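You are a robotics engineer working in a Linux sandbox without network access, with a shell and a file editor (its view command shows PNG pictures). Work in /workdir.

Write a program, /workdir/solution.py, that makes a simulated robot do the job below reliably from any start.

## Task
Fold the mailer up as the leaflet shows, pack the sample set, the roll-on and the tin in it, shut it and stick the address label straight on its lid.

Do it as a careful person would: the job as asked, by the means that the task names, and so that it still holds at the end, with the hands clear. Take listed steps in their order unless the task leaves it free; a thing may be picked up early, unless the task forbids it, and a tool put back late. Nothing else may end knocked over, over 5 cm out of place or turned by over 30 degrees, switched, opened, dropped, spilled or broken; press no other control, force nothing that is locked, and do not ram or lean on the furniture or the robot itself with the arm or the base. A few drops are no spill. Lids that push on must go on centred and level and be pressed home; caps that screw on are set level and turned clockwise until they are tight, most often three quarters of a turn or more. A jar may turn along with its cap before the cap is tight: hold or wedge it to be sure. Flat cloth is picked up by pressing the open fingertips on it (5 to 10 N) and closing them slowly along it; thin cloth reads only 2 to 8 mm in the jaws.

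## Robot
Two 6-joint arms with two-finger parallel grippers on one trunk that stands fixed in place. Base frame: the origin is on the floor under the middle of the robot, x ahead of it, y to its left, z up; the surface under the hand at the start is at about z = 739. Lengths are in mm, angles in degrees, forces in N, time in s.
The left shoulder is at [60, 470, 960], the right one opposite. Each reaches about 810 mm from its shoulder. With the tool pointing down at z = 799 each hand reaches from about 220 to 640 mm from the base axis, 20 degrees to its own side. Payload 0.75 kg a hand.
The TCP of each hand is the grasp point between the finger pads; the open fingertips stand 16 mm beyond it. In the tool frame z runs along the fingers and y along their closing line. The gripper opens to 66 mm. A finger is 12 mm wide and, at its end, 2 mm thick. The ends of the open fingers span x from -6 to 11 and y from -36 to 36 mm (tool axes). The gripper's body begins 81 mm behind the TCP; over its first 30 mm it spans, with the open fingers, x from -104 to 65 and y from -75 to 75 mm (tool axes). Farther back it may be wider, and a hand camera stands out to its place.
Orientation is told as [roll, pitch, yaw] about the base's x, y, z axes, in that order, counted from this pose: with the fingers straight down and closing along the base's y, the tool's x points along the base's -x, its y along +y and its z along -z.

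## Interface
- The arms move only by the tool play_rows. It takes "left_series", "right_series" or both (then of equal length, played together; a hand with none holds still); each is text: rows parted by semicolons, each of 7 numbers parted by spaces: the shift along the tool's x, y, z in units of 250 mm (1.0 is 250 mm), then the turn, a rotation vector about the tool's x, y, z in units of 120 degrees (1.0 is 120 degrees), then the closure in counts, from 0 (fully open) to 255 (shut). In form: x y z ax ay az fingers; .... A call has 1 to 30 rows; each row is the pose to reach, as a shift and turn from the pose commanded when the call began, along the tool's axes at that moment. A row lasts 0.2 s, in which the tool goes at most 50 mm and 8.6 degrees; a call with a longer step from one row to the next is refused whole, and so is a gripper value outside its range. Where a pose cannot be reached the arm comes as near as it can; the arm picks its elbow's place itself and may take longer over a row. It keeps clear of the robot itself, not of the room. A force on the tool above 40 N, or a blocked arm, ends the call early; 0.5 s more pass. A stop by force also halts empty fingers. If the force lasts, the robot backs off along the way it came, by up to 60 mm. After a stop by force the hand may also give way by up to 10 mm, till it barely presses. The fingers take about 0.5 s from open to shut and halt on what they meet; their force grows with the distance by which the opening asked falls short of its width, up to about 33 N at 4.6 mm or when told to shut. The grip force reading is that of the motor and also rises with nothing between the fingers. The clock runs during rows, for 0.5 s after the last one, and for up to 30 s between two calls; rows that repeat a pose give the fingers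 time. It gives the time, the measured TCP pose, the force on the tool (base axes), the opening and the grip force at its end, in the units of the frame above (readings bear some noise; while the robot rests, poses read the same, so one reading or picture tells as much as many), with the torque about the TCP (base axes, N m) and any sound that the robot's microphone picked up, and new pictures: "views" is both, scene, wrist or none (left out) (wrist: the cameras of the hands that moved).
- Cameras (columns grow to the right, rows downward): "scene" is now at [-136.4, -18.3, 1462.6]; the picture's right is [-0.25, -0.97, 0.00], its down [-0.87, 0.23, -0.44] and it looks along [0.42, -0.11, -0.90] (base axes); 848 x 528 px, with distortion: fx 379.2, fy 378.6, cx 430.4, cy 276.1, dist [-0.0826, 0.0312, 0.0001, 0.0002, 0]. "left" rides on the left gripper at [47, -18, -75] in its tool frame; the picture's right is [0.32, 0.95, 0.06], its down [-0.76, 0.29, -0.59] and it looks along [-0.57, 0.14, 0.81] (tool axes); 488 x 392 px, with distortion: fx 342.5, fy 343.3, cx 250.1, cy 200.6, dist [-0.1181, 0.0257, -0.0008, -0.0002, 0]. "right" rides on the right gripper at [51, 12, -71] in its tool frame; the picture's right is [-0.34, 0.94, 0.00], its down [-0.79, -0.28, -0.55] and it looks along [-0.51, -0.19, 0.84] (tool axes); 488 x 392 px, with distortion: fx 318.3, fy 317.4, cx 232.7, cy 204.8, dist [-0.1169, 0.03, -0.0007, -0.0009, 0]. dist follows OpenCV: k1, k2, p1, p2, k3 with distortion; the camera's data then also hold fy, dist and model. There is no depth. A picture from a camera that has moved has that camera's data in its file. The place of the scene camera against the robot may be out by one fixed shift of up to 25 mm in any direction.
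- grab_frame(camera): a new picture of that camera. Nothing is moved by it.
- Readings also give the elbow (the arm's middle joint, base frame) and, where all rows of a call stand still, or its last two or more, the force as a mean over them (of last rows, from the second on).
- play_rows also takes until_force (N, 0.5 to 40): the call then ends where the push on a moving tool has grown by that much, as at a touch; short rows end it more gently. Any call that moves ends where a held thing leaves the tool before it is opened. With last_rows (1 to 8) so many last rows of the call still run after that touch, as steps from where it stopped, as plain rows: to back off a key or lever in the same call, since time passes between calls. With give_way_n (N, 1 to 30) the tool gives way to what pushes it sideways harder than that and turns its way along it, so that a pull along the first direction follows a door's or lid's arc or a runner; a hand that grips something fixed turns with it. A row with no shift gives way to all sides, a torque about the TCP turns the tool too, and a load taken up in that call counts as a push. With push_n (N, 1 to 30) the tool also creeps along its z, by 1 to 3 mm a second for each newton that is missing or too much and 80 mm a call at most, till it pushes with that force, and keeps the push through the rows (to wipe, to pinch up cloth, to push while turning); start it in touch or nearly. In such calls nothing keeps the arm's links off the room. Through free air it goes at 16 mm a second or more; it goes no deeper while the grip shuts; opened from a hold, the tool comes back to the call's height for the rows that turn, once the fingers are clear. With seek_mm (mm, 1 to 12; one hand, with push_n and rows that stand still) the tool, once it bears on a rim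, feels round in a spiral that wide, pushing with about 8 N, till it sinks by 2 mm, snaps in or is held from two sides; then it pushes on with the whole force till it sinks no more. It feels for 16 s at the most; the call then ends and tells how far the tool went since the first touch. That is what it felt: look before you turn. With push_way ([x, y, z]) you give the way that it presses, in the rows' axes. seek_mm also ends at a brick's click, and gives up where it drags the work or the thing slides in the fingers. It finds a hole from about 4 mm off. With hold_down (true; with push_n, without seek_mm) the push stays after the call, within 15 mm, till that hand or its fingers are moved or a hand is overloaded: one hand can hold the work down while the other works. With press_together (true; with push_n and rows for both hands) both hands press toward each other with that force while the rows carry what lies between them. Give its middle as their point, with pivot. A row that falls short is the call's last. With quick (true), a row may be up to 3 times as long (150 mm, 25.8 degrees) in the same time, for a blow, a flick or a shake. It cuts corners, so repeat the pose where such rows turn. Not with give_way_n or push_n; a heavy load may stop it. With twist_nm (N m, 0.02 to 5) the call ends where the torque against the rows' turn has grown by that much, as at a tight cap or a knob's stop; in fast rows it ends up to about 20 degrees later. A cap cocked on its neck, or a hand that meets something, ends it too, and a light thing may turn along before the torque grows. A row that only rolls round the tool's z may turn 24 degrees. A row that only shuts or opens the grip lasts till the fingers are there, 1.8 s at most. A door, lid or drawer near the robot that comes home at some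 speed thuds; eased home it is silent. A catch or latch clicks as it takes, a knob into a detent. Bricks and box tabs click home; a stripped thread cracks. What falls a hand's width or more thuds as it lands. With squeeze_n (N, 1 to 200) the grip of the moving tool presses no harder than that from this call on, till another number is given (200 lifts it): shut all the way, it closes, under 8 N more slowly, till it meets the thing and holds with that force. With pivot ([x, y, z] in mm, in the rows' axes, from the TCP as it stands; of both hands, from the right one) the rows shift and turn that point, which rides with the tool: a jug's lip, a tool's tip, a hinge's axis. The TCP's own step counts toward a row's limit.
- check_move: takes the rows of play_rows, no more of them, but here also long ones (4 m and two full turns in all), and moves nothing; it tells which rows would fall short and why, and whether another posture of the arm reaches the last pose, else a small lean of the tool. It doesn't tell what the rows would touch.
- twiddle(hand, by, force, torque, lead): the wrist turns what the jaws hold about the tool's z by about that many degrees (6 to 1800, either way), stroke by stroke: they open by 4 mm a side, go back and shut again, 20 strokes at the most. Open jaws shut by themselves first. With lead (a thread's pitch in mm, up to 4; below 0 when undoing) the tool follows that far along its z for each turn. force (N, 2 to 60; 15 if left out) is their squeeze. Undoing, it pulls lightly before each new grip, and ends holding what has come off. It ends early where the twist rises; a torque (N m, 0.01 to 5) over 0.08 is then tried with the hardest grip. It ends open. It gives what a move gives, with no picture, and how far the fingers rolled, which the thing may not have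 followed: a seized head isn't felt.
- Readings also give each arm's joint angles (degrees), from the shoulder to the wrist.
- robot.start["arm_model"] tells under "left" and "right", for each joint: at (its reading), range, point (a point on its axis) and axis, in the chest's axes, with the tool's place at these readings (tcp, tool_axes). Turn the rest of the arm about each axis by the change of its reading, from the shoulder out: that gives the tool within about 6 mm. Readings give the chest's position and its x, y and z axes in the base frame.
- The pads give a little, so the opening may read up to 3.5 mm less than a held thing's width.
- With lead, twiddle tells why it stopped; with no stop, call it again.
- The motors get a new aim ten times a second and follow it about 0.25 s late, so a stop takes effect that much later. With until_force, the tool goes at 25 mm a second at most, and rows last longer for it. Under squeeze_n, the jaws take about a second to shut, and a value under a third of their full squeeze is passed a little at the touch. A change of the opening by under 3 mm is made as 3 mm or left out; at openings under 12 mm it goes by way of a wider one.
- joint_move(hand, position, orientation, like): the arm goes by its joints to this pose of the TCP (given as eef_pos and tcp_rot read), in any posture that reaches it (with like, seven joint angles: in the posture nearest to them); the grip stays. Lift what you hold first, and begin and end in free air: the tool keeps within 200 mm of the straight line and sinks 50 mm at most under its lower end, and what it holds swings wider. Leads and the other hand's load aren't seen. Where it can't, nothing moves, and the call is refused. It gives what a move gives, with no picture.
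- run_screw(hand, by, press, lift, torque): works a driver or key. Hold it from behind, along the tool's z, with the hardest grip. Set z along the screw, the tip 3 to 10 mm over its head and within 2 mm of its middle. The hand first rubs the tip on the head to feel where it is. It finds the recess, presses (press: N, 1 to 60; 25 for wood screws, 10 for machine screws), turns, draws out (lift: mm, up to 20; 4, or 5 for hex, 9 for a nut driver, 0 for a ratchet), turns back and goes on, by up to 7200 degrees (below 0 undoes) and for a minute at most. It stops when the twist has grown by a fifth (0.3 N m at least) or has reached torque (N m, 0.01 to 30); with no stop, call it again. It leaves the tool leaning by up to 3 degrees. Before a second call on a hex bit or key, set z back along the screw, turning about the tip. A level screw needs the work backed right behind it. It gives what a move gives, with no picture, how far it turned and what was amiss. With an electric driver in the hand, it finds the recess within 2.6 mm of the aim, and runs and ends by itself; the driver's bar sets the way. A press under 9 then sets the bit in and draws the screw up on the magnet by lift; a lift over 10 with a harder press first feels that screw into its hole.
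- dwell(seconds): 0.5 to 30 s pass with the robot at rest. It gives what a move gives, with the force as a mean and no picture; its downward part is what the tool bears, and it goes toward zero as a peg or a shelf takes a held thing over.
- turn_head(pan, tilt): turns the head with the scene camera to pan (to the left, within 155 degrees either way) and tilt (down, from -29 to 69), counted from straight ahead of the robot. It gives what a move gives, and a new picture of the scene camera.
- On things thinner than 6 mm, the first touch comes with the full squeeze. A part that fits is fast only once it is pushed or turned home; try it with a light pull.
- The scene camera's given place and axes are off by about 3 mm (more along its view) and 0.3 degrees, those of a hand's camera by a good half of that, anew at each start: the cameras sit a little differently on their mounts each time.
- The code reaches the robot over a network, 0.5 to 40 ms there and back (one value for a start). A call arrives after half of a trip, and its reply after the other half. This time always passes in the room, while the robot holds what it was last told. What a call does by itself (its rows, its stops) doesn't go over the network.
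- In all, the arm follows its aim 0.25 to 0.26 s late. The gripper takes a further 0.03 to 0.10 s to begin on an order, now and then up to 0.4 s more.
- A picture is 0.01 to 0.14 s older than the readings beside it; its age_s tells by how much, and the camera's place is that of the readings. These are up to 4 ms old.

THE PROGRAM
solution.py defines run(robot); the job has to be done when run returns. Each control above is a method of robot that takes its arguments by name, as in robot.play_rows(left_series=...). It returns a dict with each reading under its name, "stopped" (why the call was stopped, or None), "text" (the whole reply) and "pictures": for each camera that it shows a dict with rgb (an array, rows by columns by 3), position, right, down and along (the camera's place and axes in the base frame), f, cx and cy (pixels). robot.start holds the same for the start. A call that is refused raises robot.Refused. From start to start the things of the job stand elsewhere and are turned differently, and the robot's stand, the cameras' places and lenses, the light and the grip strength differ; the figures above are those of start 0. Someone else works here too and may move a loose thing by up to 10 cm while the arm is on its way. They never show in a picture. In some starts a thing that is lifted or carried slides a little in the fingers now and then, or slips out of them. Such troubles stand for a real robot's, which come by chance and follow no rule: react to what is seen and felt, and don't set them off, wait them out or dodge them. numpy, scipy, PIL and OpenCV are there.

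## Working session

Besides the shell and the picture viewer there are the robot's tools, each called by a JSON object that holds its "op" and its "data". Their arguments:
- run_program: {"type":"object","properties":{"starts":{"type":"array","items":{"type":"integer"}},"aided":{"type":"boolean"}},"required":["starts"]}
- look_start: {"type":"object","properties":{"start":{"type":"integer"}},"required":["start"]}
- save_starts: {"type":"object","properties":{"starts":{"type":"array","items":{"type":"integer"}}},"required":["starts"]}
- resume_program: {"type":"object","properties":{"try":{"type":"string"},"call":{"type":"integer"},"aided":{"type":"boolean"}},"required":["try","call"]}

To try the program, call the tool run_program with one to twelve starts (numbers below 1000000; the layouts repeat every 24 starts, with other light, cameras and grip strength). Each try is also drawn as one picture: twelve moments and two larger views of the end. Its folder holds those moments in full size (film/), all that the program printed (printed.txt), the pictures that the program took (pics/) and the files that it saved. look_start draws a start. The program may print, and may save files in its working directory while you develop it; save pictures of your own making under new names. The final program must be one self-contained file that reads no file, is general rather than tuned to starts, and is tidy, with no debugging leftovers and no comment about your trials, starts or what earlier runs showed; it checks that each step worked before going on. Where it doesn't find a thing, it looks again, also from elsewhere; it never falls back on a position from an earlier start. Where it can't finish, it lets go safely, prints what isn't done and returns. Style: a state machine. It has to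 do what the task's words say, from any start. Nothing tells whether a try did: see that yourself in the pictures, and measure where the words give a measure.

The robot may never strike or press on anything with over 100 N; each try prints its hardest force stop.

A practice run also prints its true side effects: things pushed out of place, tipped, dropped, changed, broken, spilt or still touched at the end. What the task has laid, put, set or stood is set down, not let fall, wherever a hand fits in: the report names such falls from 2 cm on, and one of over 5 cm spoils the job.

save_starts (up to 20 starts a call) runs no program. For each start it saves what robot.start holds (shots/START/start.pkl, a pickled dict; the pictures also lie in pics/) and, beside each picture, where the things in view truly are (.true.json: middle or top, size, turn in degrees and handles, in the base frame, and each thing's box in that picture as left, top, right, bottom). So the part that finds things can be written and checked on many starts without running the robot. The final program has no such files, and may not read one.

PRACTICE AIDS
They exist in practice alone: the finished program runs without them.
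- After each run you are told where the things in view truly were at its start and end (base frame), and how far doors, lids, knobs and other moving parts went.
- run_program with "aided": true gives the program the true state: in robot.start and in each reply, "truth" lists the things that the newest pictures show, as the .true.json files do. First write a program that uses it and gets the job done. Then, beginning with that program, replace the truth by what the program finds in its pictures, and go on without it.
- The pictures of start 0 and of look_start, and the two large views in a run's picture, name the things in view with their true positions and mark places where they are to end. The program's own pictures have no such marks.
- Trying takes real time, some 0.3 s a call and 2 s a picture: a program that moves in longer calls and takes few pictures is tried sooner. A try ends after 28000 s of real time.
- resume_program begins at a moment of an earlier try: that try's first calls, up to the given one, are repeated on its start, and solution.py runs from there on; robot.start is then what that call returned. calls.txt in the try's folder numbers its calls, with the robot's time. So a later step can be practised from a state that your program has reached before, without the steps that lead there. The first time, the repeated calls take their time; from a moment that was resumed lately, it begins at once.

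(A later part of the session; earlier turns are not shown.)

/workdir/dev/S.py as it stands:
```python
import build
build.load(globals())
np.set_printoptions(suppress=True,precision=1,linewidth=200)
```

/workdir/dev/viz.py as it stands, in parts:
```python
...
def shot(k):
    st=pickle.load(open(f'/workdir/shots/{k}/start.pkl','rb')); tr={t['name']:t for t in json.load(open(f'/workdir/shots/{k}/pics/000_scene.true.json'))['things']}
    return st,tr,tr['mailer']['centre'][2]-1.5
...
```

```bash
cd /workdir/dev; cat harness.py; cat t34.py; cat show ov fin; cat ed.py; ls
```

```text
# tracing and truth stand-ins (development only)
from S import *
import sys, pickle, time
def short(n): return ''.join(w[0] for w in n.split()) if ' ' in n else n
def showp(P): return '(%.0f %.0f y%.0f'%(*P[:2,3],round(heading(P[:3,0]))+0.)+(' t%.0f)'%np.degrees(np.arccos(P[2,2])) if P[2,2]<.9996 else ')')
def show(M): return showp(M.place)+' '+' '.join('%s:%.0f'%(short(n),a) for n,a in M.folds.items() if abs(a)>1.5)
def iv(v): return ','.join('%.0f'%x for x in np.round(v)+0.)
def caller(skip=('30_motion','harness')):
    f=sys._getframe(1)
    while f.f_back and (any(s in f.f_code.co_filename for s in skip) or f.f_code.co_name in('each','<lambda>','<listcomp>','<dictcomp>','approach','leave','prepare')): f=f.f_back
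    return '%s:%d'%(f.f_code.co_name,f.f_lineno)
class TRig(Rig):
    def __init__(s,robot):
        s.n=0; s.truth={}; s.tz=None; s.last={}; s.quiet=False; s.local=type(robot).__name__=='Fake'; s.W=np.eye(4); super().__init__(robot); s.note(robot.start)
    def note(s,r):
        for t in r.get('truth',[]): s.truth[t['name']]=dict(t,n=s.n)
        if s.tz is None and 'mailer' in s.truth: s.tz=s.truth['mailer']['centre'][2]-1.5
    def real(s):
        if s.local: return s.robot.mailer()
        m=s.truth['mailer']; M=Mailer(s.W@pose(vec(*m['centre'])-(0,0,s.tz+1.5),turn('z',m['yaw']+90)@turn('x',m['tilt'])))
        for n,t in s.truth.items():
            if 'now' in t and n[7:] in PANELS: M.folds[n[7:]]=t['now']
        return M
    keep=None; was={}
    def call(s,c,**a):
        if not s.local:
            with open('states.pkl','ab') as g: pickle.dump(dict(n=s.n,arms=s.arms,truth=s.truth,tz=s.tz,W=s.W,clicks=s.clicks,keep=s.keep() if s.keep else None),g)
        try: r=super().call(c,**a)
        except Refusal as e: print('\n   REFUSED',caller(),str(e)[:200],end=''); raise
        s.n+=1; s.note(r); s.t=r.get("time_s",getattr(s,"t",0))
        if s.quiet and not r.get('stopped') or c=='grab_frame' or c=='dwell' and a['seconds']<1 and not r.get('heard'): return r
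        o='  %d %.0fs %s'%(s.n,r.get('time_s',0),caller()); M=s.real() if s.local or 'mailer' in s.truth else None
        if M is not None:
            now={'place':showp(M.place),**{short(n):'%s:%.0f'%(short(n),round(v)+0.) for n,v in M.folds.items()}}
            for n in (*GOODS,'address label'):
                if n in s.truth: t=s.truth[n]; now[n]='%s(%s y%.0f t%.0f)'%(n[:4],iv(apply(s.W,t['centre'])-(0,0,s.tz)),t['yaw'],t['tilt'])
            o+=' '+' '.join(v for k,v in now.items() if s.last.get(k,k+':0')!=v); s.last=now
        if s.local: o+=' | '+' '.join('%s=%.0f'%kv for kv in s.robot.touch.items() if kv[1]>.05 and not abs(kv[1]-s.was.get(kv[0],0))<.35*kv[1]); s.was=dict(s.robot.touch); o=o+' '+r['text']; s.robot.touch={}
        else:
            ex={k:r[k] for k in r if not k.startswith(('left_','right_','chest','head','time','text','truth','pictures','stops','stopped')) and 'allow a turn' not in k}
            if ex: o+=' '+str(ex)
        if r.get('stopped'): o+=' (left tool)' if 'left the tool' in r['stopped'] else ' STOPPED '+r['stopped'][:90]
        if c=='joint_move': o+=' q '+iv(s.arms[a['hand']].q)
        print('\n'+o,end=''); return r
    split=0; after=None
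    def move_both(s,paths,*a,**k):
        n=max(map(len,paths.values()))
        if s.split and n>s.split+1:
            for i in range(0,n,s.split):
                s.move_both({h:p[i:i+s.split] or p[-1:] for h,p in paths.items()},*a,**k)
                if s.after: s.after(list(paths)[0])
            return
        try: super().move_both(paths,*a,**k)
        finally:
            if not s.quiet:
                for h in paths: arm=s.arms[h]; print(' [%s lag %s F %s o%.0f]'%(h[0].upper(),iv(arm.lag),iv(arm.force),arm.opening),end='')
def flatten(M): return M.moved(spot(*M.place[:2,3],heading(M.place[:3,0])))
class TEyes(Eyes):
    cheat=True
    def picture(s,camera):
        P=super().picture(camera); r=s.rig; d=dict(r.reply['pictures'][camera]); d['rgb']=cv2.imencode('.png',d['rgb'])[1]; P.id='k_%03d_%s.pkl'%(r.n,camera)
        pickle.dump(dict(pic=d,T=P.T,cam=camera,truth=dict(r.truth),W=r.W,tz=r.tz,by=caller(('30_motion','harness','50_eyes')),mailer=(s.mailer.place,s.mailer.folds),arms={h:dict(pose=a.pose,q=a.q,opening=a.opening,points=apply(a.footing,a.joints.forward(a.q+a.offsets)[1])) for h,a in r.arms.items()}),open(P.id,'wb'))
        s.ids=getattr(s,'ids',[])+[P.id]; return P
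    def calibrate_arms(s):
        s.rig.quiet=True
        try: super().calibrate_arms()
        finally: s.rig.quiet=False
    def sight_blank(s,side):
        r=super().sight_blank(side); print('\n# sights',side,len(r),end=''); s.gauge=True; return r
    def observe(s,side=None,*loose):
        r=s.rig; prior=s.mailer; s.ids=[]; n0=r.n
        if getattr(s,'gauge',0) and 'mailer' in r.truth: r.W=np.eye(4); r.W=pose((*(prior.place-r.real().place)[:2,3],0)); s.gauge=False; print('\n# gauge',iv(r.W[:2,3]),end='')
        t=time.process_time()
        try: M=super().observe(side,*loose)
        finally:
            T=r.real() if 'mailer' in r.truth else None; fresh=[n for n in PANELS if r.truth.get('mailer '+n,{}).get('n',-1)>n0]; by=caller(('30_motion','harness','50_eyes'))
            with open('obs.pkl','ab') as g: pickle.dump(dict(n=r.n,by=by,ids=s.ids,prior=(prior.place,prior.folds),loose=loose,true=T and (T.place,T.folds),fresh=fresh),g)
        o='\n# %d %s'%(r.n,by)
        if T:
            d=inverse(T.place)@M.place; o+=' '+showp(T.place)+' '+' '.join('%s:%.0f'%(short(n),T.folds[n]) for n in PANELS if n in loose or n in fresh and abs(T.folds[n]-prior.folds[n])>4)
            o+=' ERR '+iv([*d[:2,3],heading(d[:3,0])])+' '+' '.join('%s%+.0f'%(short(n),M.folds[n]-T.folds[n]) for n in fresh if abs(M.folds[n]-T.folds[n])>5)
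            if s.cheat: s.mailer=flatten(T).folded({n:prior.folds[n] for n in PANELS if n not in fresh})
        else: o+=' '+showp(M.place)+' '+' '.join('%s:%.0f'%(short(n),M.folds[n]) for n in PANELS if n in loose or abs(M.folds[n]-prior.folds[n])>4)
        print(o,end=''); return s.mailer
    def search(s,solid,picture,grid,*a):
        f=super().search(solid,picture,grid,*a); r=s.rig; n=next((n for n,g in GOODS.items() if (g.rim,g.foot,g.round)==(solid.rim,solid.foot,solid.round)),'address label'); o='\n# %s %s '%(picture.id[2:-4],n)
        if f: o+=showp(f.place)
        if f and n in r.truth: t=r.truth[n]; o+=' ERR '+iv([*(f.place[:2,3]-apply(r.W,t['centre'])[:2]),0 if f.round else wrap(heading(f.place[:3,0])-t['yaw']-90*(n not in GOODS),180)])
        print(o,end=''); return f
class LocalEyes(Eyes):
    def picture(s,c): return type('P',(),dict(T=np.eye(4)))
    def observe(s,*a): s.mailer=flatten(s.rig.real()); return s.mailer
    def seek(s,name,solid,*a):
        b=s.rig.robot.d.body(name); return replace(solid,place=spot(*b.xpos[:2]*1000,heading(b.xmat.reshape(3,3)[:,0])))
    def search(s,solid,*a): return s.seek(next(n for n,g in GOODS.items() if g.rim==solid.rim),solid)
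class TJob(Job):
    until=None
    def step(s):
        if s.state.name==s.until: s.state=State.DONE; return
        s.rig.keep=lambda:dict(eyes={k:v for k,v in s.eyes.__dict__.items() if k!='rig'},state=s.state.name,job={k:v for k,v in s.__dict__.items() if k not in('rig','eyes','state','failures','visits','until') and not isinstance(v,Hands)})
        print('\n## %d %.0fs %s '%(s.rig.n,getattr(s.rig,"t",0),s.state.name),end=''); super().step()
    def let_go(s,*a): print('#! recover',end=''); super().let_go(*a)
def start(robot,run=None,n=None):
    if run is None: rig=TRig(robot); return rig,TJob(rig,TEyes(rig))
    with open(f'/workdir/runs/{run}/states.pkl','rb') as g:
        while True:
            d=pickle.load(g)
            if d['n']==n: break
    rig=TRig.__new__(TRig); k=d.pop('keep'); rig.__dict__.update(d,robot=robot,reply=robot.start,last={},quiet=False,local=False); rig.note(robot.start)
    e=TEyes(rig); e.__dict__.update(k['eyes']); J=TJob(rig,e); J.__dict__.update(k['job']); J.state=State[k['state']]; return rig,J
def local(k=0,items=None,**kw):
    import sim,viz
    st,tr,tz=viz.shot(k); L=spot(*tr['address label']['centre'][:2],tr['address label']['yaw']+90); FD=L@spot(43,0)
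    its=[(n,(items or {}).get(n[:1],(*tr[n]['centre'][:2],tr[n]['yaw'])),tr[n]['size']) for n in GOODS]
    f=sim.Fake(**{'place':(*tr['mailer']['centre'][:2],tr['mailer']['yaw']+90),'feeder':(*FD[:2,3],heading(FD[:3,0])),'items':its,**kw}); rig=TRig(f)
    for a in rig.arms.values(): a.aim=Way(a.pose,66)
    e=LocalEyes(rig); e.observe(); e.label=replace(LABEL,place=L); e.table_edge,e.leaflet=pickle.load(open('lines.pkl','rb'))[k]
    e.goods={n:e.seek(n,replace(g,size=vec(*tr[n]['size'][:2]))) for n,g in GOODS.items()}
    return f,rig,TJob(rig,e)
def qrange(f):
    for h in SIDES: q=np.array(f.qlog[h]); print('\n',h,q.min(0).round(),q.max(0).round(),'min|j5|',abs(q[:,4]).min().round(),end='')
def qs(arm,ways,seed=(0,50,0),every=1):
    import copy
    a=copy.copy(arm); a.joints=copy.copy(arm.joints); a.joints.range=arm.joints.range.copy(); a.joints.range[[3,5]]=(-999,999); q=vec(45,35,85,*seed); o=[]
    for i,w in enumerate(ways):
        q,m=a.angles_for(w.pose,q)
        if i%every==0 or i==len(ways)-1: o.append(iv(q)+('!%.0f'%m if m>1 else ''))
    print(arm.side,'  '.join(o))
_c=Arm.commands
def commands(s,ways):
    q=s.q; Q=[]
    for w in ways: q=s.angles_for(w.pose,q)[0]; Q.append(q)
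    Q=np.array([s.q]+Q); lo,hi=s.joints.range.T; room=np.minimum(Q-lo,hi-Q).min(0); jump=abs(np.diff(Q,axis=0)).max()
    if room.min()<4 or jump>35: print('\n#! %s %s room j%d %.0f jump %.0f'%(s.side,caller(),room.argmin()+1,room.min(),jump),end='')
    return _c(s,ways)
Arm.commands=commands
# side wall evolution per run
import re,glob,sys
for f in sorted(sum((glob.glob('/workdir/runs/%s*/out.txt'%r) for r in sys.argv[1:]),[])):
    v={}; side=None; o=[]
    for l in open(f,errors='ignore'):
        m=re.match(r'## \d+ \S+ (\w+)',l)
        if m:
            if o: print(f.split('/')[3].replace('_start','/'),side,*o)
            side={'ROLL_RIGHT_SIDE':'r','ROLL_LEFT_SIDE':'l'}.get(m[1]); o=[]; c={}
        m=re.match(r'  \d+ \S+ (\w+):',l)
        if not m: continue
        v.update(re.findall(r' ([lr](?:ow|wt|iw)):(-?\d+)',l))
        if not side: continue
        k=c[m[1]]=c.get(m[1],0)+1; t='%s/%s'%(v.get(side+'wt',0),v.get(side+'iw',0))
        tag={('raise_side',8):'up',('roll_side',3):'| ride %s/'%v.get(side+'ow'),('roll_side',4):'',('roll_side',5):'',('latch_side',1):'| open',('latch_side',3):'clamp',('latch_side',4):'',('latch_side',7):'p',('latch_side',11):'p',('latch_side',15):'p',('seat_side',2):'seat'}.get((m[1],k))
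        if tag is not None: o.append(tag+t+'L'*('left tool' in l))
        if 'click' in l: o.append('*')
    if o: print(f.split('/')[3].replace('_start','/'),side,*o)
#!/bin/bash
awk -v a=$2 -v b=$3 '{n=($1=="#"||$1=="##")?$2:$1; if(n+0>0)m=n+0; if(m>=a&&m<=b)print}' /workdir/runs/$1/out.txt | cut -c1-${4:-190}
#!/usr/bin/env python3
import sys,re,glob
for f in sorted(glob.glob('/workdir/runs/%s*/out.txt'%sys.argv[1]),key=lambda r:int(r.split('start')[1].split('/')[0])):
    t=open(f,errors='ignore').read(); n=0; o=[]
    for m in re.finditer(r'(?m)^(?:  |## )(\d+) |([A-Z_]{4,}: .*|letting go.*|[A-Za-z]*Error.*|^END.*)',t):
        if m[1]: n=m[1]
        else: o.append('%s %s'%(n,m[2].replace('the move was stopped: ','')[:130]))
    print(f.split('/')[3],'; '.join(o))
#!/usr/bin/env python3
# final true state of runs
import sys,glob; sys.path.insert(0,'/workdir/dev')
from harness import *
for run in sorted(glob.glob('/workdir/runs/%s*'%sys.argv[1]),key=lambda r:int(r.split('start')[1])):
    with open(run+'/states.pkl','rb') as g:
        try:
            while True: d=pickle.load(g)
        except EOFError: pass
    r=TRig.__new__(TRig); r.__dict__.update(d,local=False); M=r.real(); o=[]
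    for n in (*GOODS,'address label'):
        t=r.truth[n]; o.append('%s(%s y%.0f t%.0f)'%(n[0],iv(apply(inverse(M.place),apply(r.W,t['centre'])-(0,0,r.tz))),wrap(t['yaw']-heading(M.place[:3,0])+90*(n not in GOODS),180),t['tilt']))
    txt=open(run+'/out.txt',errors='ignore').read()
    print(run[14:],showp(M.place),*('%s:%.0f'%(short(n),a) for n,a in M.folds.items() if abs(a-90)>3 and n!='floor'),*o,'thuds',txt.count('thud'),'stops',txt.count('STOPPED'))
# helper: replace a def (function or method) in a source file by name, or append to the last class
import re,textwrap
def put(path,src):
    path='/workdir/dev/src/'+path; s=open(path).read()
    for m in re.finditer(r'(?ms)^( *)def (\w+)\(.*?(?=^\1def |\Z)',src):
        ind,name,new=m.group(1),m.group(2),m.group(0).rstrip()+'\n'
        o=re.search(r'(?m)^%sdef %s\(.*\n(?:(?:%s .*)?\n)*'%(ind,name,ind),s)
        if o: old=o.group(0); s=s[:o.start()]+new+old[len(old.rstrip())+1:]+s[o.end():]
        else: s=s.rstrip()+('\n\n' if ind else '\n\n\n')+new
    open(path,'w').write(s)
def drop(path,*names):
    path='/workdir/dev/src/'+path; s=open(path).read()
    for n in names:
        s,k=re.subn(r'(?m)^( *)def %s\(.*\n(?:(?:\1 .*)?\n)*'%n,'',s); assert k==1,n
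    open(path,'w').write(s)
def sub(path,*pairs):
    path='/workdir/dev/src/'+path; s=open(path).read()
    for a,b in zip(pairs[::2],pairs[1::2]): assert a in s,a; s=s.replace(a,b)
    open(path,'w').write(s)
S.py
__pycache__
blank.py
build.py
cal0.pkl
cal1.pkl
clr.py
core.py
crop.py
d1.py
d2.py
d3.py
des.py
e_.py
ed.py
exp.py
fin
harness.py
l0.py
l1.py
lab.py
last
lines.pkl
loader.py
mont.py
o1
o2
old_hands3.py
old_hands7.py
old_harness7.py
ov
p2.sh
pre1.py
q1.py
q2.py
q3.py
q4.py
show
sim.py
src
t1.py
t10.py
t11.py
t12.py
t13.py
t14.py
t15.py
t16.py
t17.py
t18.py
t19.py
t2.py
t20.py
t21.py
t22.py
t23.py
t24.py
t25.py
t26.py
t27.py
t28.py
t29.py
t3.py
t30.py
t31.py
t32.py
t32b.py
t33.py
t34.py
t4.py
t5.py
t6.py
t7.py
t8.py
t9.py
top.py
viz.py
```

```bash
cd /workdir/dev; python3 t34.py 061 062; ./fin 061; ./fin 062; ./ov 062; cat t32b.py; nproc; df -h /workdir | tail -1
```

```text
061/1 r up87/12 | ride 82/74/43 75/77L 93/71 | open84/72 clamp70/110 74/105 * p81/100 p82/97
061/1 l up89/10 | ride 81/78/36 74/75 92/72 | open84/72 clamp70/110 69/110 p80/100 * p80/99
061/2 r up72/28 | ride 85/75/48 83/76L 89/76 | open85/74 clamp69/111 69/108 p81/100 * p80/99
061/2 l up86/10 | ride 82/76/40 70/79L 91/73 | open82/74 clamp70/111 70/108 p81/100 * p80/99
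061/3 r up87/10 | ride 84/76/42 75/84L 90/76 | open81/75 clamp69/111 70/108 * p81/100 p80/99
061/3 l up5/5 | ride 80/86/21 50/105L 78/93 | open75/82 clamp70/110 70/108 p82/99 * p81/98
061/6 r up66/41 | ride 85/70/57 69/85 78/91 | open72/84 clamp69/111 65/106 p73/107 p75/105 p78/102 *
061/6 r * | ride 90/91/89 95/85L 95/86L | open93/86 clamp93/88 92/88 p92/88 p91/90 p90/90
061/6 l up90/10 | ride 81/83/27 71/76 92/72 | open87/70 clamp70/110 69/109 * p82/99 p82/98
062/0 r up82/17 | ride 83/74/44 68/91L 83/83 | open78/80 clamp70/110 69/110 p80/100 * seat94/86
062/0 l up86/10 | ride 80/84/25 68/80L 90/76 | open82/76 clamp70/110 69/109 * p82/99 seat94/86
062/10 r up86/12 | ride 82/82/28 77/75 88/76 | open84/73 clamp69/111 70/108 * p81/100 seat95/85
062/10 l up88/10 | ride 83/74/44 81/70L 97/66 | open89/68 clamp70/110 70/106 * p81/99 seat95/86
062/11 r up88/12 | ride 81/84/26 65/91L 82/86 | open79/78 clamp70/110 69/110 * p80/100 seat94/86
062/11 l up90/10 | ride 80/81/29 69/79 90/75 | open84/72 clamp70/110 69/109 * p80/100 seat94/86
062/4 r up86/10 | ride 84/75/45 81/66 98/65 | open92/65 clamp70/110 76/104 * p81/99 seat94/86
062/4 l up86/10 | ride 80/90/15 71/77 90/74 | open84/72 clamp70/110 70/107 p80/100 * seat94/86
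062/5 r up65/36 | ride 85/70/54 72/86L 80/88 | open74/84 clamp69/111 67/103 p73/107 p77/103 p78/102 * seat94/86
062/5 l up88/10 | ride 78/91/14 56/100L 86/80 | open79/77 clamp69/111 70/108 * p81/99 seat94/86
062/7 r up86/10 | ride 84/73/47 78/71 93/70 | open91/67 clamp70/110 70/108 * p81/99 seat95/86
062/7 l up87/10 | ride 81/79/33 77/70 94/70 | open89/68 clamp69/111 70/108 * p81/99 seat93/87
062/8 r up90/10 | ride 83/74/45 81/76L 93/71 | open88/70 clamp70/110 69/109 * p81/100 seat94/86
062/8 l up91/10 | ride 80/82/27 70/86L 91/73 | open83/73 clamp70/110 69/110 * p81/100 seat94/86
062/9 r up62/36 | ride 83/66/56 58/100L 71/103 | open63/94 clamp68/112 62/109 p67/113 p69/111 p66/114 seat31/85 *
062/9 r | ride 75/31/86 3/116 -2/121 | open29/125 clamp58/121 48/123 p60/119 p60/119 p60/119 seat25/93 *
062/9 r | ride 75/24/93 24/94 -7/124 | open27/126 clamp59/121 48/122 p60/119 p63/117 p61/119 seat26/92 *
061_start1 (373 -10 y-1) lwt:80 liw:99 rwt:82 riw:97 s(4,-51,10 y3 t0) r(-1,3,12 y0 t0) t(1,54,10 y-36 t0) a(2,-14,72 y0 t2) thuds 0 stops 0
061_start2 (377 -13 y0) lwt:81 liw:99 rwt:80 riw:99 s(1,-47,12 y4 t0) r(-4,47,12 y-1 t0) t(-1,4,18 y-25 t19) a(1,-15,72 y0 t2) thuds 0 stops 0
061_start3 (385 -19 y-1) lwt:82 liw:98 rwt:80 riw:99 s(4,-46,10 y6 t0) r(-2,50,10 y-1 t0) t(4,4,18 y-3 t20) a(1,-17,72 y0 t2) thuds 0 stops 0
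061_start6 (368 -6 y1) lwt:82 liw:98 llw:93 s(4,-52,10 y5 t0) r(2,3,10 y6 t0) t(4,57,10 y48 t0) a(2,-15,72 y0 t2) thuds 0 stops 0
062_start0 (382 -15 y0) lwt:93 liw:86 riw:86 s(-1,1,10 y0 t0) r(-3,53,12 y0 t0) t(8,-50,10 y49 t0) a(2,-18,72 y-1 t2) thuds 0 stops 0
062_start4 (377 -5 y1) lid:-0 tf:-0 lwt:94 liw:86 llw:0 rwt:93 riw:86 rlw:1 s(2,49,10 y-1 t0) r(1,40,26 y-1 t0) t(-156,275,8 y-62 t0) a(73,-385,76 y26 t0) thuds 1 stops 0
062_start5 (368 -10 y-1) lwt:93 liw:86 riw:87 s(0,-53,10 y4 t0) r(-1,1,10 y0 t0) t(1,54,12 y74 t0) a(2,-19,72 y0 t2) thuds 0 stops 0
062_start7 (369 -10 y0) liw:87 llw:94 riw:86 s(-1,-50,10 y0 t0) r(0,3,10 y0 t0) t(2,54,10 y-69 t0) a(1,-15,72 y0 t2) thuds 0 stops 0
062_start8 (386 -15 y1) liw:86 rwt:93 riw:86 rlw:94 s(-3,48,12 y-3 t0) r(-2,-26,12 y-1 t0) t(4,-19,28 y62 t0) a(3,-17,72 y0 t2) thuds 0 stops 0
062_start9 (365 -29 y11) fw:87 bw:45 lid:0 tf:-0 low:0 lwt:0 liw:-0 lfe:-9 lbe:15 llw:1 row:51 rwt:27 riw:76 rfe:86 rbe:82 rlw:0 s(232,93,8 y44 t0) r(198,237,8 y-66 t0) t(288,216,8 y8 t0) a(110,-379,76 y0 t0) thuds 0 stops 0
062_start10 (373 -12 y-1) lwt:93 liw:86 rwt:94 riw:86 s(3,41,12 y-2 t0) r(1,-61,10 y4 t0) t(-1,-19,18 y-48 t17) a(1,-15,72 y0 t2) thuds 0 stops 0
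062_start11 (384 -13 y0) lwt:93 liw:86 s(4,1,12 y1 t0) r(1,57,12 y2 t0) t(4,-58,12 y-12 t0) a(2,-18,72 y1 t2) thuds 0 stops 0
062_start0 638 END State.DONE
062_start4 426 PACK: the tin is not between the fingers; 442 PACK: stopped in row 4 (left hand): the held thing left the tool; the commanded pose is now the measured one; 519 PACK: the tin lies where it cannot be grasped; 523 END State.GIVE_UP
062_start5 506 PACK: the tin is not between the fingers; 735 END State.DONE
062_start7 647 END State.DONE
062_start8 475 PACK: the left arm does not reach [389. -58.  27.]; 641 END State.DONE
062_start9 102 LAY_OUT: the roll-on is not between the fingers; 368 ROLL_RIGHT_SIDE: the right tabs have not clicked in; 398 ROLL_RIGHT_SIDE: the right tabs have not clicked in; 429 ROLL_RIGHT_SIDE: the right tabs have not clicked in; 435 END State.GIVE_UP
062_start10 661 END State.DONE
062_start11 142 LAY_OUT: the tin is not between the fingers; 728 END State.DONE
# kinematic dry run of parking and packing, with clearance along all rows
from t32 import *
class Dry(Rig):
    def call(s,*a,**k): pass
    def swing(s,side,ways): a=s.arms[side]; a.q=a.posture_for(ways); a.aim=Way(ways[0].pose,a.aim.opening); a.command=a.holding
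    def move_both(s,paths,speed=160,**k):
        for side,ws in in_rows(paths,{h:s.arms[h].aim for h in paths},speed).items():
            a=s.arms[side]; ob=s.J.eyes.obstacles(); by=caller(('30_motion','t32b'))
            for w in ws:
                q,m=a.angles_for(w.pose,a.q); check(m<2,'no reach '+by); a.q=q; s.t+=.2; s.tc+=.2*(a.hold==Hold.GOODS)
                for n,(F_,lo,hi) in ob.items():
                    if n in GOODS or s.J.eyes.mailer.folds['back wall']<45 and n in PANELS or n=='floor': continue
                    p=apply(inverse(F_)@w.pose,hand_points(max(w.opening,a.opening*(a.hold==Hold.GOODS)))); d=np.linalg.norm(p-np.clip(p,lo,hi),axis=1).min()
                    if d<s.near.get((by,short(n)),6): s.near[by,short(n)]=d
            a.aim=ws[-1]; a.opening=ws[-1].opening or s.w
def dry(k,offs=None,moved=None):
    J=setup(k); rig=J.rig; rig.__class__=Dry; rig.J=J; rig.near={}; rig.t=rig.tc=0; rig.w=0; e=J.eyes; C=J.carrying; del C.park
    if offs is not None: rig.arms['left'].offsets=offs
    def look(n): rig.w=e.goods[n].size[1]; J.log.append(n[0]+showp(e.goods[n].place)); return e.goods[n]
    C.look_closely=look; e.look_inside=lambda:None; J.folding.release=lambda s:None; dn=C.draw_nearer
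    C.draw_nearer=lambda n,*a:(J.log.append('DRAW '+n[0]+showp(e.goods[n].place)),dn(n,*a))[1]
    try:
        for i in range(12):
            if J.lay_out()!=State.LAY_OUT: break
        e.mailer=Mailer(PACKING_PLACE).folded(BOX); J.log.append('PACK')
        if moved: moved(e)
        while J.pack()==State.PACK: pass
    except Trouble as t: J.log.append('TROUBLE %s'%t)
    print(k,'%.0fs carry %.0fs'%(rig.t,rig.tc),*(l for l in J.log if V or l[0].isupper()),*('%s/%s=%.0f'%(*k,d) for k,d in rig.near.items()),flush=True)
V=len(sys.argv)>2
if __name__=='__main__':
    for k in eval(sys.argv[1]): dry(k,vec(-1,0,0,2,2,0))
2
/dev/vda        252G  6.5G   75G   8% /
```

```bash
cd /workdir/dev; cat > t35.py <<'E'
# walls' true angles while a side is rolled
import re,glob,sys
for f in sorted(sum((glob.glob('/workdir/runs/%s*/out.txt'%r) for r in sys.argv[2:]),[])):
    v={}; side=None; o=[]
    for l in open(f,errors='ignore'):
        m=re.match(r'## \d+ \S+ (\w+)',l)
        if m:
            if o and side in sys.argv[1]: print(f.split('/')[3].replace('_start','/'),side,*o)
            side={'ROLL_RIGHT_SIDE':'r','ROLL_LEFT_SIDE':'l'}.get(m[1]); o=[]; c={}
        m=re.match(r'  \d+ \S+ (\w+):',l)
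        if not m: continue
        v.update(re.findall(r' (\w+):(-?\d+)',l))
        if not side: continue
        k=c[m[1]]=c.get(m[1],0)+1; t='%s/%s/%s f%s b%s e%s,%s'%tuple(v.get(n,0) for n in (side+'ow',side+'wt',side+'iw','fw','bw',side+'fe',side+'be'))
        tag={('raise_side',2):'',('raise_side',8):'| up ',('latch_side',3):'| clamp ',('latch_side',7):'| p '}.get((m[1],k))
        if tag is not None: o.append(tag+t)
    if o and side in sys.argv[1]: print(f.split('/')[3].replace('_start','/'),side,*o)
E
python3 t35.py r 061 062; python3 t35.py l 062 | head -4
```

```text
061/1 r 0/0/0 f83 b91 e86,88 | up 89/87/12 f84 b90 e90,88 | clamp 90/70/110 f86 b89 e89,90 | p 90/81/100 f87 b89 e89,90
061/2 r 0/0/0 f82 b90 e87,88 | up 90/72/28 f83 b90 e90,88 | clamp 90/69/111 f85 b89 e89,90 | p 90/81/100 f87 b89 e89,90
061/3 r 0/0/0 f83 b89 e86,87 | up 90/87/10 f84 b90 e90,87 | clamp 90/69/111 f86 b89 e89,90 | p 90/81/100 f87 b89 e89,90
061/6 r 0/0/0 f82 b89 e85,86 | up 90/66/41 f82 b90 e90,86 | clamp 90/69/111 f85 b88 e90,90 | p 90/73/107 f85 b89 e90,90
061/6 r | clamp 90/93/88 f88 b90 e90,90 | p 90/92/88 f88 b90 e90,90
062/0 r 0/0/0 f83 b90 e85,89 | up 90/82/17 f84 b90 e90,89 | clamp 90/70/110 f86 b89 e90,90 | p 90/80/100 f87 b89 e90,90
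062/10 r 0/0/0 f83 b90 e87,87 | up 90/86/12 f84 b90 e90,87 | clamp 90/69/111 f87 b89 e90,90 | p 90/81/100 f87 b89 e90,90
062/11 r 0/0/0 f83 b88 e86,87 | up 90/88/12 f84 b89 e90,90 | clamp 90/70/110 f87 b89 e89,90 | p 90/80/100 f87 b89 e89,90
062/4 r 0/0/0 f84 b89 e87,84 | up 89/86/10 f84 b90 e89,84 | clamp 90/70/110 f86 b89 e89,90 | p 90/81/99 f87 b90 e89,90
062/5 r 0/0/0 f81 b90 e85,85 | up 90/65/36 f82 b90 e90,85 | clamp 90/69/111 f85 b90 e90,90 | p 90/73/107 f85 b90 e90,90
062/7 r 0/0/0 f84 b89 e85,87 | up 90/86/10 f84 b90 e90,87 | clamp 90/70/110 f86 b89 e89,90 | p 90/81/99 f87 b89 e89,90
062/8 r 0/0/0 f84 b88 e86,82 | up 89/90/10 f84 b89 e89,82 | clamp 90/70/110 f86 b88 e89,90 | p 90/81/100 f88 b88 e89,90
062/9 r 0/0/0 f81 b90 e86,82 | up 90/62/36 f82 b90 e90,82 | clamp 90/68/112 f85 b89 e90,90 | p 90/67/113 f85 b90 e90,90
062/9 r | clamp 90/58/121 f87 b90 e90,90 | p 90/60/119 f87 b90 e90,90
062/9 r | clamp 90/59/121 f88 b90 e110,90 | p 90/60/119 f87 b89 e110,90
062/0 l 1/0/0 f90 b89 e84,86 | up 90/86/10 f90 b89 e90,86 | clamp 90/70/110 f90 b89 e90,90 | p 90/82/99 f90 b89 e90,90
062/10 l 1/0/0 f90 b89 e86,88 | up 89/88/10 f90 b89 e90,88 | clamp 90/70/110 f90 b89 e90,90 | p 90/81/99 f90 b89 e90,90
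062/11 l 1/0/0 f89 b89 e85,87 | up 89/90/10 f90 b89 e90,87 | clamp 90/70/110 f90 b89 e90,90 | p 90/80/100 f90 b89 e90,90
062/4 l 1/0/0 f90 b89 e86,87 | up 10/86/10 f90 b89 e90,87 | clamp 90/70/110 f90 b89 e90,90 | p 90/80/100 f89 b89 e90,90
```

```bash
cd /workdir/dev
for r in 062_start9 062_start5 062_start7 061_start6; do echo $r; grep -a -E "^  [0-9]+ " ../runs/$r/out.txt | grep -a -E " (fw|rfe):" | head -16 | sed -E 's/\[.*//; s/(rol|sam|tin|add)[a-z]*\([^)]*\)//g' | awk '{$2="";print}' | tr '\n' ';' | cut -c1-900; echo; done; grep -a -A12 "FOLD_FRONT_WALL" ../runs/062_start9/out.txt | tail -6 | cut -c1-200;  grep -a "fold_front_wall" ../runs/062_start9/out.txt | cut -c1-200
```

```text
062_start9
243  lift_front_wall:227 (397 40 y1) fw:60 low:1;244  lift_front_wall:230 fw:61;245  lift_front_wall:231 fw:32;266  fold_front_wall:249 (405 42 y3) fw:143 lfe:-10 rfe:-9;267  fold_front_wall:250 fw:146 lfe:-23 rfe:-23;268  fold_front_wall:252 fw:86 lfe:-9 rfe:-9;315  twist:348 (398 40 y1 t2) fw:80 bw:91 rfe:140;316  twist:348 (401 38 y3) fw:78 lbe:5 rfe:145;317  twist:349 fw:77;318  twist:352 (399 39 y2) fw:81 bw:90 lbe:7 rfe:86;332  raise_side:389 fw:82 row:90 rwt:60 riw:36 rfe:90;339  roll_side:409 (399 43 y1) row:83 rwt:63 riw:49 rfe:93 rbe:89;340  roll_side:410 lbe:9 rwt:66 riw:56 rfe:88;341  roll_side:411 (396 41 y0) low:0 row:88 rwt:58 riw:100 rfe:89 rbe:90 (left tool);342  drag:127 (383 -15 y-1 t2) fw:85 bw:91 rwt:55 riw:102;344  roll_side:416 (382 -14 y-1) bw:89 row:90 rwt:71 riw:103 rfe:90;

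062_start5
296  lift_front_wall:227 (399 37 y1) fw:59 bw:36 lid:0 low:1;297  lift_front_wall:230 (399 38 y1) fw:61;298  lift_front_wall:231 fw:32;319  fold_front_wall:249 (407 40 y3) fw:143 lfe:-10 rfe:-9;320  fold_front_wall:250 fw:148 lfe:-28 rfe:-28;321  fold_front_wall:252 fw:88 lfe:-12 rfe:-12;347  drag:127 (400 81 y1) fw:87 lbe:7;368  twist:348 (402 81 y2) fw:81 bw:91 low:1 lbe:6 rfe:137;369  twist:348 (405 80 y3) fw:78 lbe:4 rfe:144;371  twist:352 (400 83 y1) fw:81 bw:90 low:0 lbe:8 rfe:85;385  raise_side:389 fw:82 row:90 rwt:61 riw:36 rfe:90;392  roll_side:409 row:83 rwt:62 riw:56 rfe:89 rbe:89;394  roll_side:411 (399 87 y-1) fw:85 low:0 row:88 rwt:72 riw:86 rbe:90 (left tool);397  roll_side:416 (382 -16 y-1) lbe:11 row:90 rwt:80 riw:88 rfe:90 rbe:90;409  latch_side:435 (389 -17 y1) fw:84 rwt:77 riw:103;415  seat_side:441 fw:88 rwt:92 riw:89 {'heard': 'click, click'};

062_start7
228  lift_front_wall:227 (396 38 y1) fw:62 bw:32 low:1;230  lift_front_wall:231 fw:33;251  fold_front_wall:249 (405 40 y3) fw:143 lwt:1 lfe:-9 rfe:-9;252  fold_front_wall:250 fw:147 lfe:-26 rfe:-26;253  fold_front_wall:252 fw:87 lfe:-11 rfe:-11;294  roll_in:328 fw:86;300  twist:348 (398 37 y1) lbe:7 rfe:140;301  twist:348 (400 36 y2) fw:82 lbe:6 rfe:146;303  twist:352 (399 37 y1) lbe:7 rfe:85;307  twist:352 fw:84;317  raise_side:389 row:90 rwt:83 riw:12 rfe:90;324  roll_side:409 row:83 rwt:70 riw:46 rfe:92 rbe:89;325  roll_side:410 row:84 rwt:73 riw:47 rfe:89;326  roll_side:411 (395 40 y0) fw:86 low:0 row:88 rwt:78 riw:71;338  latch_side:435 fw:87;339  latch_side:436 fw:88 riw:98;

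061_start6
210  lift_front_wall:226 (387 31 y3) fw:59 low:1;211  lift_front_wall:229 fw:60;212  lift_front_wall:230 fw:32;233  fold_front_wall:248 (398 35 y7) fw:143 lfe:-10 rfe:-9;234  fold_front_wall:249 fw:148 lfe:-27 rfe:-27;235  fold_front_wall:251 (398 35 y6) fw:87 lfe:-12 rfe:-12;282  twist:347 (401 40 y2) fw:82 bw:90 rfe:138;283  twist:347 (404 39 y4) fw:78 lbe:5 rfe:144;285  twist:351 (402 39 y3) fw:82 bw:89 lbe:6 rfe:85;299  raise_side:388 row:90 rwt:64 riw:41 rfe:90;306  roll_side:406 row:84 rwt:59 riw:59 rfe:92 rbe:89;307  roll_side:407 (401 45 y1) lbe:9 row:85 rwt:70 riw:57 rfe:89;308  roll_side:408 fw:85 low:0 row:88 rwt:69 riw:85;311  roll_side:413 (384 -14 y0) bw:89 lbe:10 row:90 rwt:78 riw:91 rfe:90 rbe:90;337  roll_side:406 fw:88 rwt:86 riw:94 {'heard': 'click, click'};369  hold_front_wall:294 fw:89 lbe:8;

  258 370s touch_down:118 low:0 [L lag -2,1,-1 F 0,2,12 o66]
  259 371s touch_down:119  [L lag 0,0,0 F 3,0,22 o66]
  260 372s fold_front_wall:247  q 32,-7,120,15,48,-71
  261 374s fold_front_wall:247  [R lag 0,0,0 F -2,-7,0 o66]
# 264 fold_front_wall:247 (397 39 y1)  ERR 1,0,-1 
  265 377s fold_front_wall:248  [R lag -1,-2,-1 F 1,1,2 o66]
  260 372s fold_front_wall:247  q 32,-7,120,15,48,-71
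  261 374s fold_front_wall:247  [R lag 0,0,0 F -2,-7,0 o66]
# 264 fold_front_wall:247 (397 39 y1)  ERR 1,0,-1 
  265 377s fold_front_wall:248  [R lag -1,-2,-1 F 1,1,2 o66]
  266 382s fold_front_wall:249 (405 42 y3) fw:143 lfe:-10 rfe:-9 [R lag 0,3,11 F -9,-8,19 o30]
  267 391s fold_front_wall:250 fw:146 lfe:-23 rfe:-23
  268 394s fold_front_wall:252 fw:86 lfe:-9 rfe:-9 [R lag 0,0,5 F 0,1,-3 o30]
# 271 fold_front_wall:252 (405 42 y3) fw:86 lfe:-9 rfe:-9 ERR 1,0,0 
  272 401s fold_front_wall:252  [R lag -1,-1,2 F 2,4,0 o30]
```

```bash
cd /workdir/dev; grep -n -A8 "^GOODS" src/40_finding.py; sed -n '/^class Solid/,/^GOODS/p' src/40_finding.py | head -60; python3 - <<'E'
import viz
for k in range(12):
    st,tr,tz=viz.shot(k); print(k,[tr[n]['size'] for n in ('sample set','roll-on','tin')])
E
cat t32.py
```

```text
70:GOODS = {
71-    "sample set": Solid(vec(85, 52), 16, Cue.SHADE, Cue.DARK),
72-    "roll-on": Solid(vec(91, 30), 16, Cue.PALE, Cue.GREEN),
73-    "tin": Solid(vec(49, 49), 16, Cue.BRIGHT, round=True),
74-}
75-LABEL = Solid(vec(80, 56), 75.5, Cue.PAPER)
76-LABEL_GRIP = 29
77-
78-
class Solid:
    """A flat-topped thing: a box, a round tin, or the label on its feeder."""

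    size: np.ndarray
    height: float
    rim: Cue
    foot: Cue = Cue.HIDDEN
    round: bool = False
    place: np.ndarray = field(default_factory=lambda: np.eye(4))

    @property
    def outline(self):
        if self.round:
            return self.size[0] / 2 * np.array([(cos(angle), sin(angle)) for angle in range(0, 360, 10)])
        return rectangle(*self.size)

    def corners(self, z=0.0):
        return apply(self.place, np.insert(self.outline, 2, z, 1))

    def edges(self):
        """Marks along the top's outline, then along the foot's."""
        first = self.corners()
        second = np.roll(first, -1, 0)
        count = 36 // len(first)
        foot = np.concatenate([first + (second - first) * (i + 1) / (count + 1) for i in range(count)])
        along = np.tile((second - first) / np.linalg.norm(second - first, axis=1, keepdims=True), (2 * count, 1))
        return np.concatenate([foot + (0, 0, self.height), foot]), along, np.cross(along, (0, 0, 1))

    def seen_in(self, picture):
        points, _, outward = self.edges()
        near = np.sum((picture.eye - points) * outward, 1) > 0.1 * np.linalg.norm(picture.eye - points, axis=1)
        top = np.arange(len(points)) < len(points) / 2
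        return np.zeros_like(points), np.where(top, np.where(near & bool(self.foot), Cue.BRIGHT, self.rim), np.where(near, self.foot, Cue.HIDDEN))

    def moved(self, place):
        return replace(self, place=place)

    def turned(self, degrees):
        return self.moved(self.place @ spot(0, 0, degrees))

    def varied(self, change):
        return replace(self, place=self.place @ spot(*change[:3]), size=self.size + change[3:5], height=self.height + change[5])


GOODS = {
0 [[85.0, 52.0, 16.0], [87.0, 29.0, 17.0], [48.0, 48.0, 15.0]]
1 [[85.0, 52.0, 16.0], [86.0, 29.0, 17.0], [52.0, 52.0, 16.0]]
2 [[85.0, 52.0, 16.0], [92.0, 31.0, 17.0], [50.0, 50.0, 15.0]]
3 [[85.0, 52.0, 16.0], [93.0, 31.0, 16.0], [49.0, 49.0, 16.0]]
4 [[85.0, 52.0, 16.0], [92.0, 31.0, 15.0], [46.0, 46.0, 15.0]]
5 [[85.0, 52.0, 16.0], [96.0, 32.0, 16.0], [48.0, 48.0, 17.0]]
6 [[85.0, 52.0, 16.0], [93.0, 31.0, 15.0], [49.0, 49.0, 16.0]]
7 [[85.0, 52.0, 16.0], [87.0, 29.0, 17.0], [46.0, 46.0, 16.0]]
8 [[85.0, 52.0, 16.0], [88.0, 29.0, 17.0], [47.0, 47.0, 16.0]]
9 [[85.0, 52.0, 16.0], [97.0, 32.0, 16.0], [46.0, 46.0, 16.0]]
10 [[85.0, 52.0, 16.0], [97.0, 32.0, 15.0], [52.0, 52.0, 15.0]]
11 [[85.0, 52.0, 16.0], [90.0, 30.0, 16.0], [49.0, 49.0, 17.0]]
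# parking plans and pack-graspability over the layouts
from harness import *
import viz
LINES=pickle.load(open('lines.pkl','rb'))
def F(**k): return {n:k[short(n)] for n in PANELS if short(n) in k}
BOX=F(fw=90,bw=90,lfe=90,lbe=90,low=90,lwt=90,liw=90,rfe=90,rbe=90,row=90,rwt=90,riw=90)
def setup(k):
    st,tr,tz=viz.shot(k); R=type('R',(),dict(start=st)); rig=Rig(R); e=Eyes(rig); J=Job(rig,e)
    e.label=replace(LABEL,place=spot(*tr['address label']['centre'][:2],tr['address label']['yaw']+90)); e.table_edge,e.leaflet=LINES[k]
    e.mailer=Mailer(spot(*tr['mailer']['centre'][:2],tr['mailer']['yaw']+90))
    e.goods={n:replace(g,size=vec(*tr[n]['size'][:2]),place=spot(*tr[n]['centre'][:2],tr[n]['yaw'])) for n,g in GOODS.items()}
    e.observe=lambda *a:e.mailer; e.review_goods=lambda:None; J.log=[]
    def park(n,p):
        C=J.carrying; ok=C.choose_grasp(n,e.goods[n],PARKING_RAKES,lambda s,r:[C.grasp(replace(s,place=p),r)])[0]
        J.log.append('%s%s>%s%s'%(n[0],showp(e.goods[n].place),showp(p),'' if ok else '!!')); e.goods[n]=replace(e.goods[n],place=p)
    def slide(p): J.log.append('slide'+showp(p)); e.mailer=e.mailer.moved(p)
    J.carrying.park=park; J.slide=slide; return J
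px=lambda p:np.array([[(460-q[1])/2,(720-q[0])/2] for q in p]).astype(np.int32)
def draw(J,k):
    e=J.eyes; im=np.full((280,330,3),40,np.uint8)
    for c in e.mailer.corners(): cv2.polylines(im,[px(c)],True,(170,150,240))
    for c in Mailer(J.places()[0]).corners(): cv2.polylines(im,[px(c)],True,(70,70,100))
    for g in e.goods.values(): cv2.polylines(im,[px(g.corners())],True,(0,255,255))
    for L in (e.table_edge,e.leaflet): cv2.polylines(im,[px(apply(L,[(-900,0,0),(900,0,0)]))],False,(255,255,255))
    for x in range(200,800,100):
        for y in range(-200,500,100): cv2.circle(im,tuple(px([(x,y)])[0].tolist()),2 if y==0 else 1,(255,120,0),-1)
    cv2.putText(im,str(k),(3,14),0,.5,(0,255,255)); return im
if __name__=='__main__':
    ims=[]
    for k in eval(sys.argv[1]):
        J=setup(k); e=J.eyes; g0=dict(e.goods)
        for i in range(9):
            if J.lay_out()!=State.LAY_OUT: break
        e.mailer=Mailer(PACKING_PLACE).folded(BOX); im=draw(J,k)
        for g in g0.values(): cv2.polylines(im,[px(g.corners())],True,(0,110,0))
        ims.append(im); print(k,'edge %.0f'%e.table_edge[1,3],*J.log,'P2',showp(J.places()[1]),showp(J.places()[2]),end=' | ')
        C=J.carrying
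        while e.goods:
            ok={n:C.choose_grasp(n,g,PACKING_RAKES,lambda *_:[]) for n,g in e.goods.items()}; ok={n:v for n,v in ok.items() if v[0]}
            if not ok: print('STUCK',list(e.goods),end=''); break
            n=next(iter(ok)); print(n[0],ok[n][1],end=' '); del e.goods[n]
        print()
    viz.sheet(ims,4)
```

```bash
cd /workdir/dev; grep -a -n "## .*PACK\|## .*FOLD_LID" ../runs/062_start10/out.txt; a=$(grep -a "## .*PACK" ../runs/062_start10/out.txt | head -1 | cut -d' ' -f2); ./show 062_start10 $a $((a+95)) 170 | grep -a -E "pack:|carry:1[0-9][0-9] .*(sam|rol|tin)|^# .*(sam|rol|tin)" | tail -32
```

```text
321:## 435 722s PACK 
353:## 468 766s PACK 
382:## 498 806s PACK 
409:## 526 837s FOLD_LID_FLAPS 
  484 789s carry:176 roll(369,-33,112 y0 t1) [L lag -1,0,0 F -4,9,0 o31]
  485 790s carry:176 roll(382,-34,102 y0 t1) [L lag 3,-1,4 F -1,2,1 o31]
  486 792s carry:176 roll(379,-29,16 y0 t1) [L lag 0,4,-5 F -2,4,2 o31]
  487 793s carry:176 roll(378,-33,12 y0 t0) [L lag 0,0,0 F -5,8,1 o31]
  488 794s carry:186 roll(378,-34,10 y0 t0) [L lag 0,-1,1 F -4,9,3 o39]
  489 796s pack:231  [L lag 1,3,-4 F -4,7,2 o0]
  490 798s pack:232 (380 -13 y1) samp(382,27,12 y178 t0) roll(380,-68,10 y3 t0) [L lag 2,1,2 F 6,-11,-4 o0]
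  491 800s pack:234  [L lag -2,0,1 F 4,-9,-1 o66]
# 494 pack:235 (380 -13 y1) lwt:93 liw:86 rwt:94 riw:86 ERR 0,0,-1 lwt-7 liw+8 rwt-8 riw+8
# 496_left sample set (382 27 y-2) ERR 0,0,0
# 496_left roll-on (380 -72 y3) ERR 0,-4,0
  497 804s pack:236  [L lag 2,1,2 F 3,-5,0 o66]
  498 806s pack:236  [L lag -1,2,-1 F 3,-2,0 o66]
# 500_scene tin (532 175 y0) ERR -3,-1,0
# 504_left tin (535 176 y0) ERR 0,0,0
  509 816s carry:176 tin(535,175,44 y-65 t1) [L lag 1,-1,4 F 2,-2,-4 o51]
  510 818s carry:176 tin(535,207,138 y-65 t0) [L lag 2,-2,2 F 2,-2,-3 o51]
  511 820s carry:176 tin(329,209,136 y-66 t0) [L lag 2,0,2 F 4,-3,-2 o51]
  512 821s carry:176 tin(329,210,136 y-58 t0) [L lag 2,0,1 F -2,4,0 o51]
  513 822s carry:176 tin(328,208,136 y-50 t0) [L lag 1,-1,1 F -3,2,1 o51]
  514 825s carry:176 tin(367,-27,114 y-50 t0) [L lag -3,0,0 F -5,9,0 o51]
  515 826s carry:176 tin(380,-25,100 y-49 t1) [L lag 1,2,2 F -5,8,0 o51]
  516 828s carry:176 samp(382,26,14 y178 t8) tin(380,-24,26 y-50 t1) [L lag 1,3,5 F -4,6,10 o51]
  517 829s carry:176 samp(382,14,28 y178 t46) roll(381,-70,10 y5 t0) tin(380,-35,26 y-50 t1) [L lag 1,-8,12 F -4,5,9 o51]
  518 830s carry:186 samp(383,28,12 y178 t0) roll(381,-73,10 y5 t0) tin(380,-34,18 y-48 t18) [L lag 1,-9,11 F 3,-7,10 o59]
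  519 832s pack:234 (378 -8 y0) samp(381,33,12 y178 t0) roll(379,-68,10 y4 t0) tin(378,-29,18 y-49 t18) [L lag -2,-1,2 F 5,-9,0 o66]
# 522 pack:235 (378 -8 y0) lwt:93 rwt:94 riw:86 ERR -1,-1,0 lwt-7 rwt-8 riw+8
# 524_left sample set 
# 524_left roll-on (378 -68 y4) ERR -1,0,0
# 524_left tin (377 -29 y0) ERR -1,0,0
  525 836s pack:236  [L lag 1,1,3 F 5,-5,-1 o66]
  526 837s pack:236  [L lag -1,-1,0 F 4,-4,0 o66]
```

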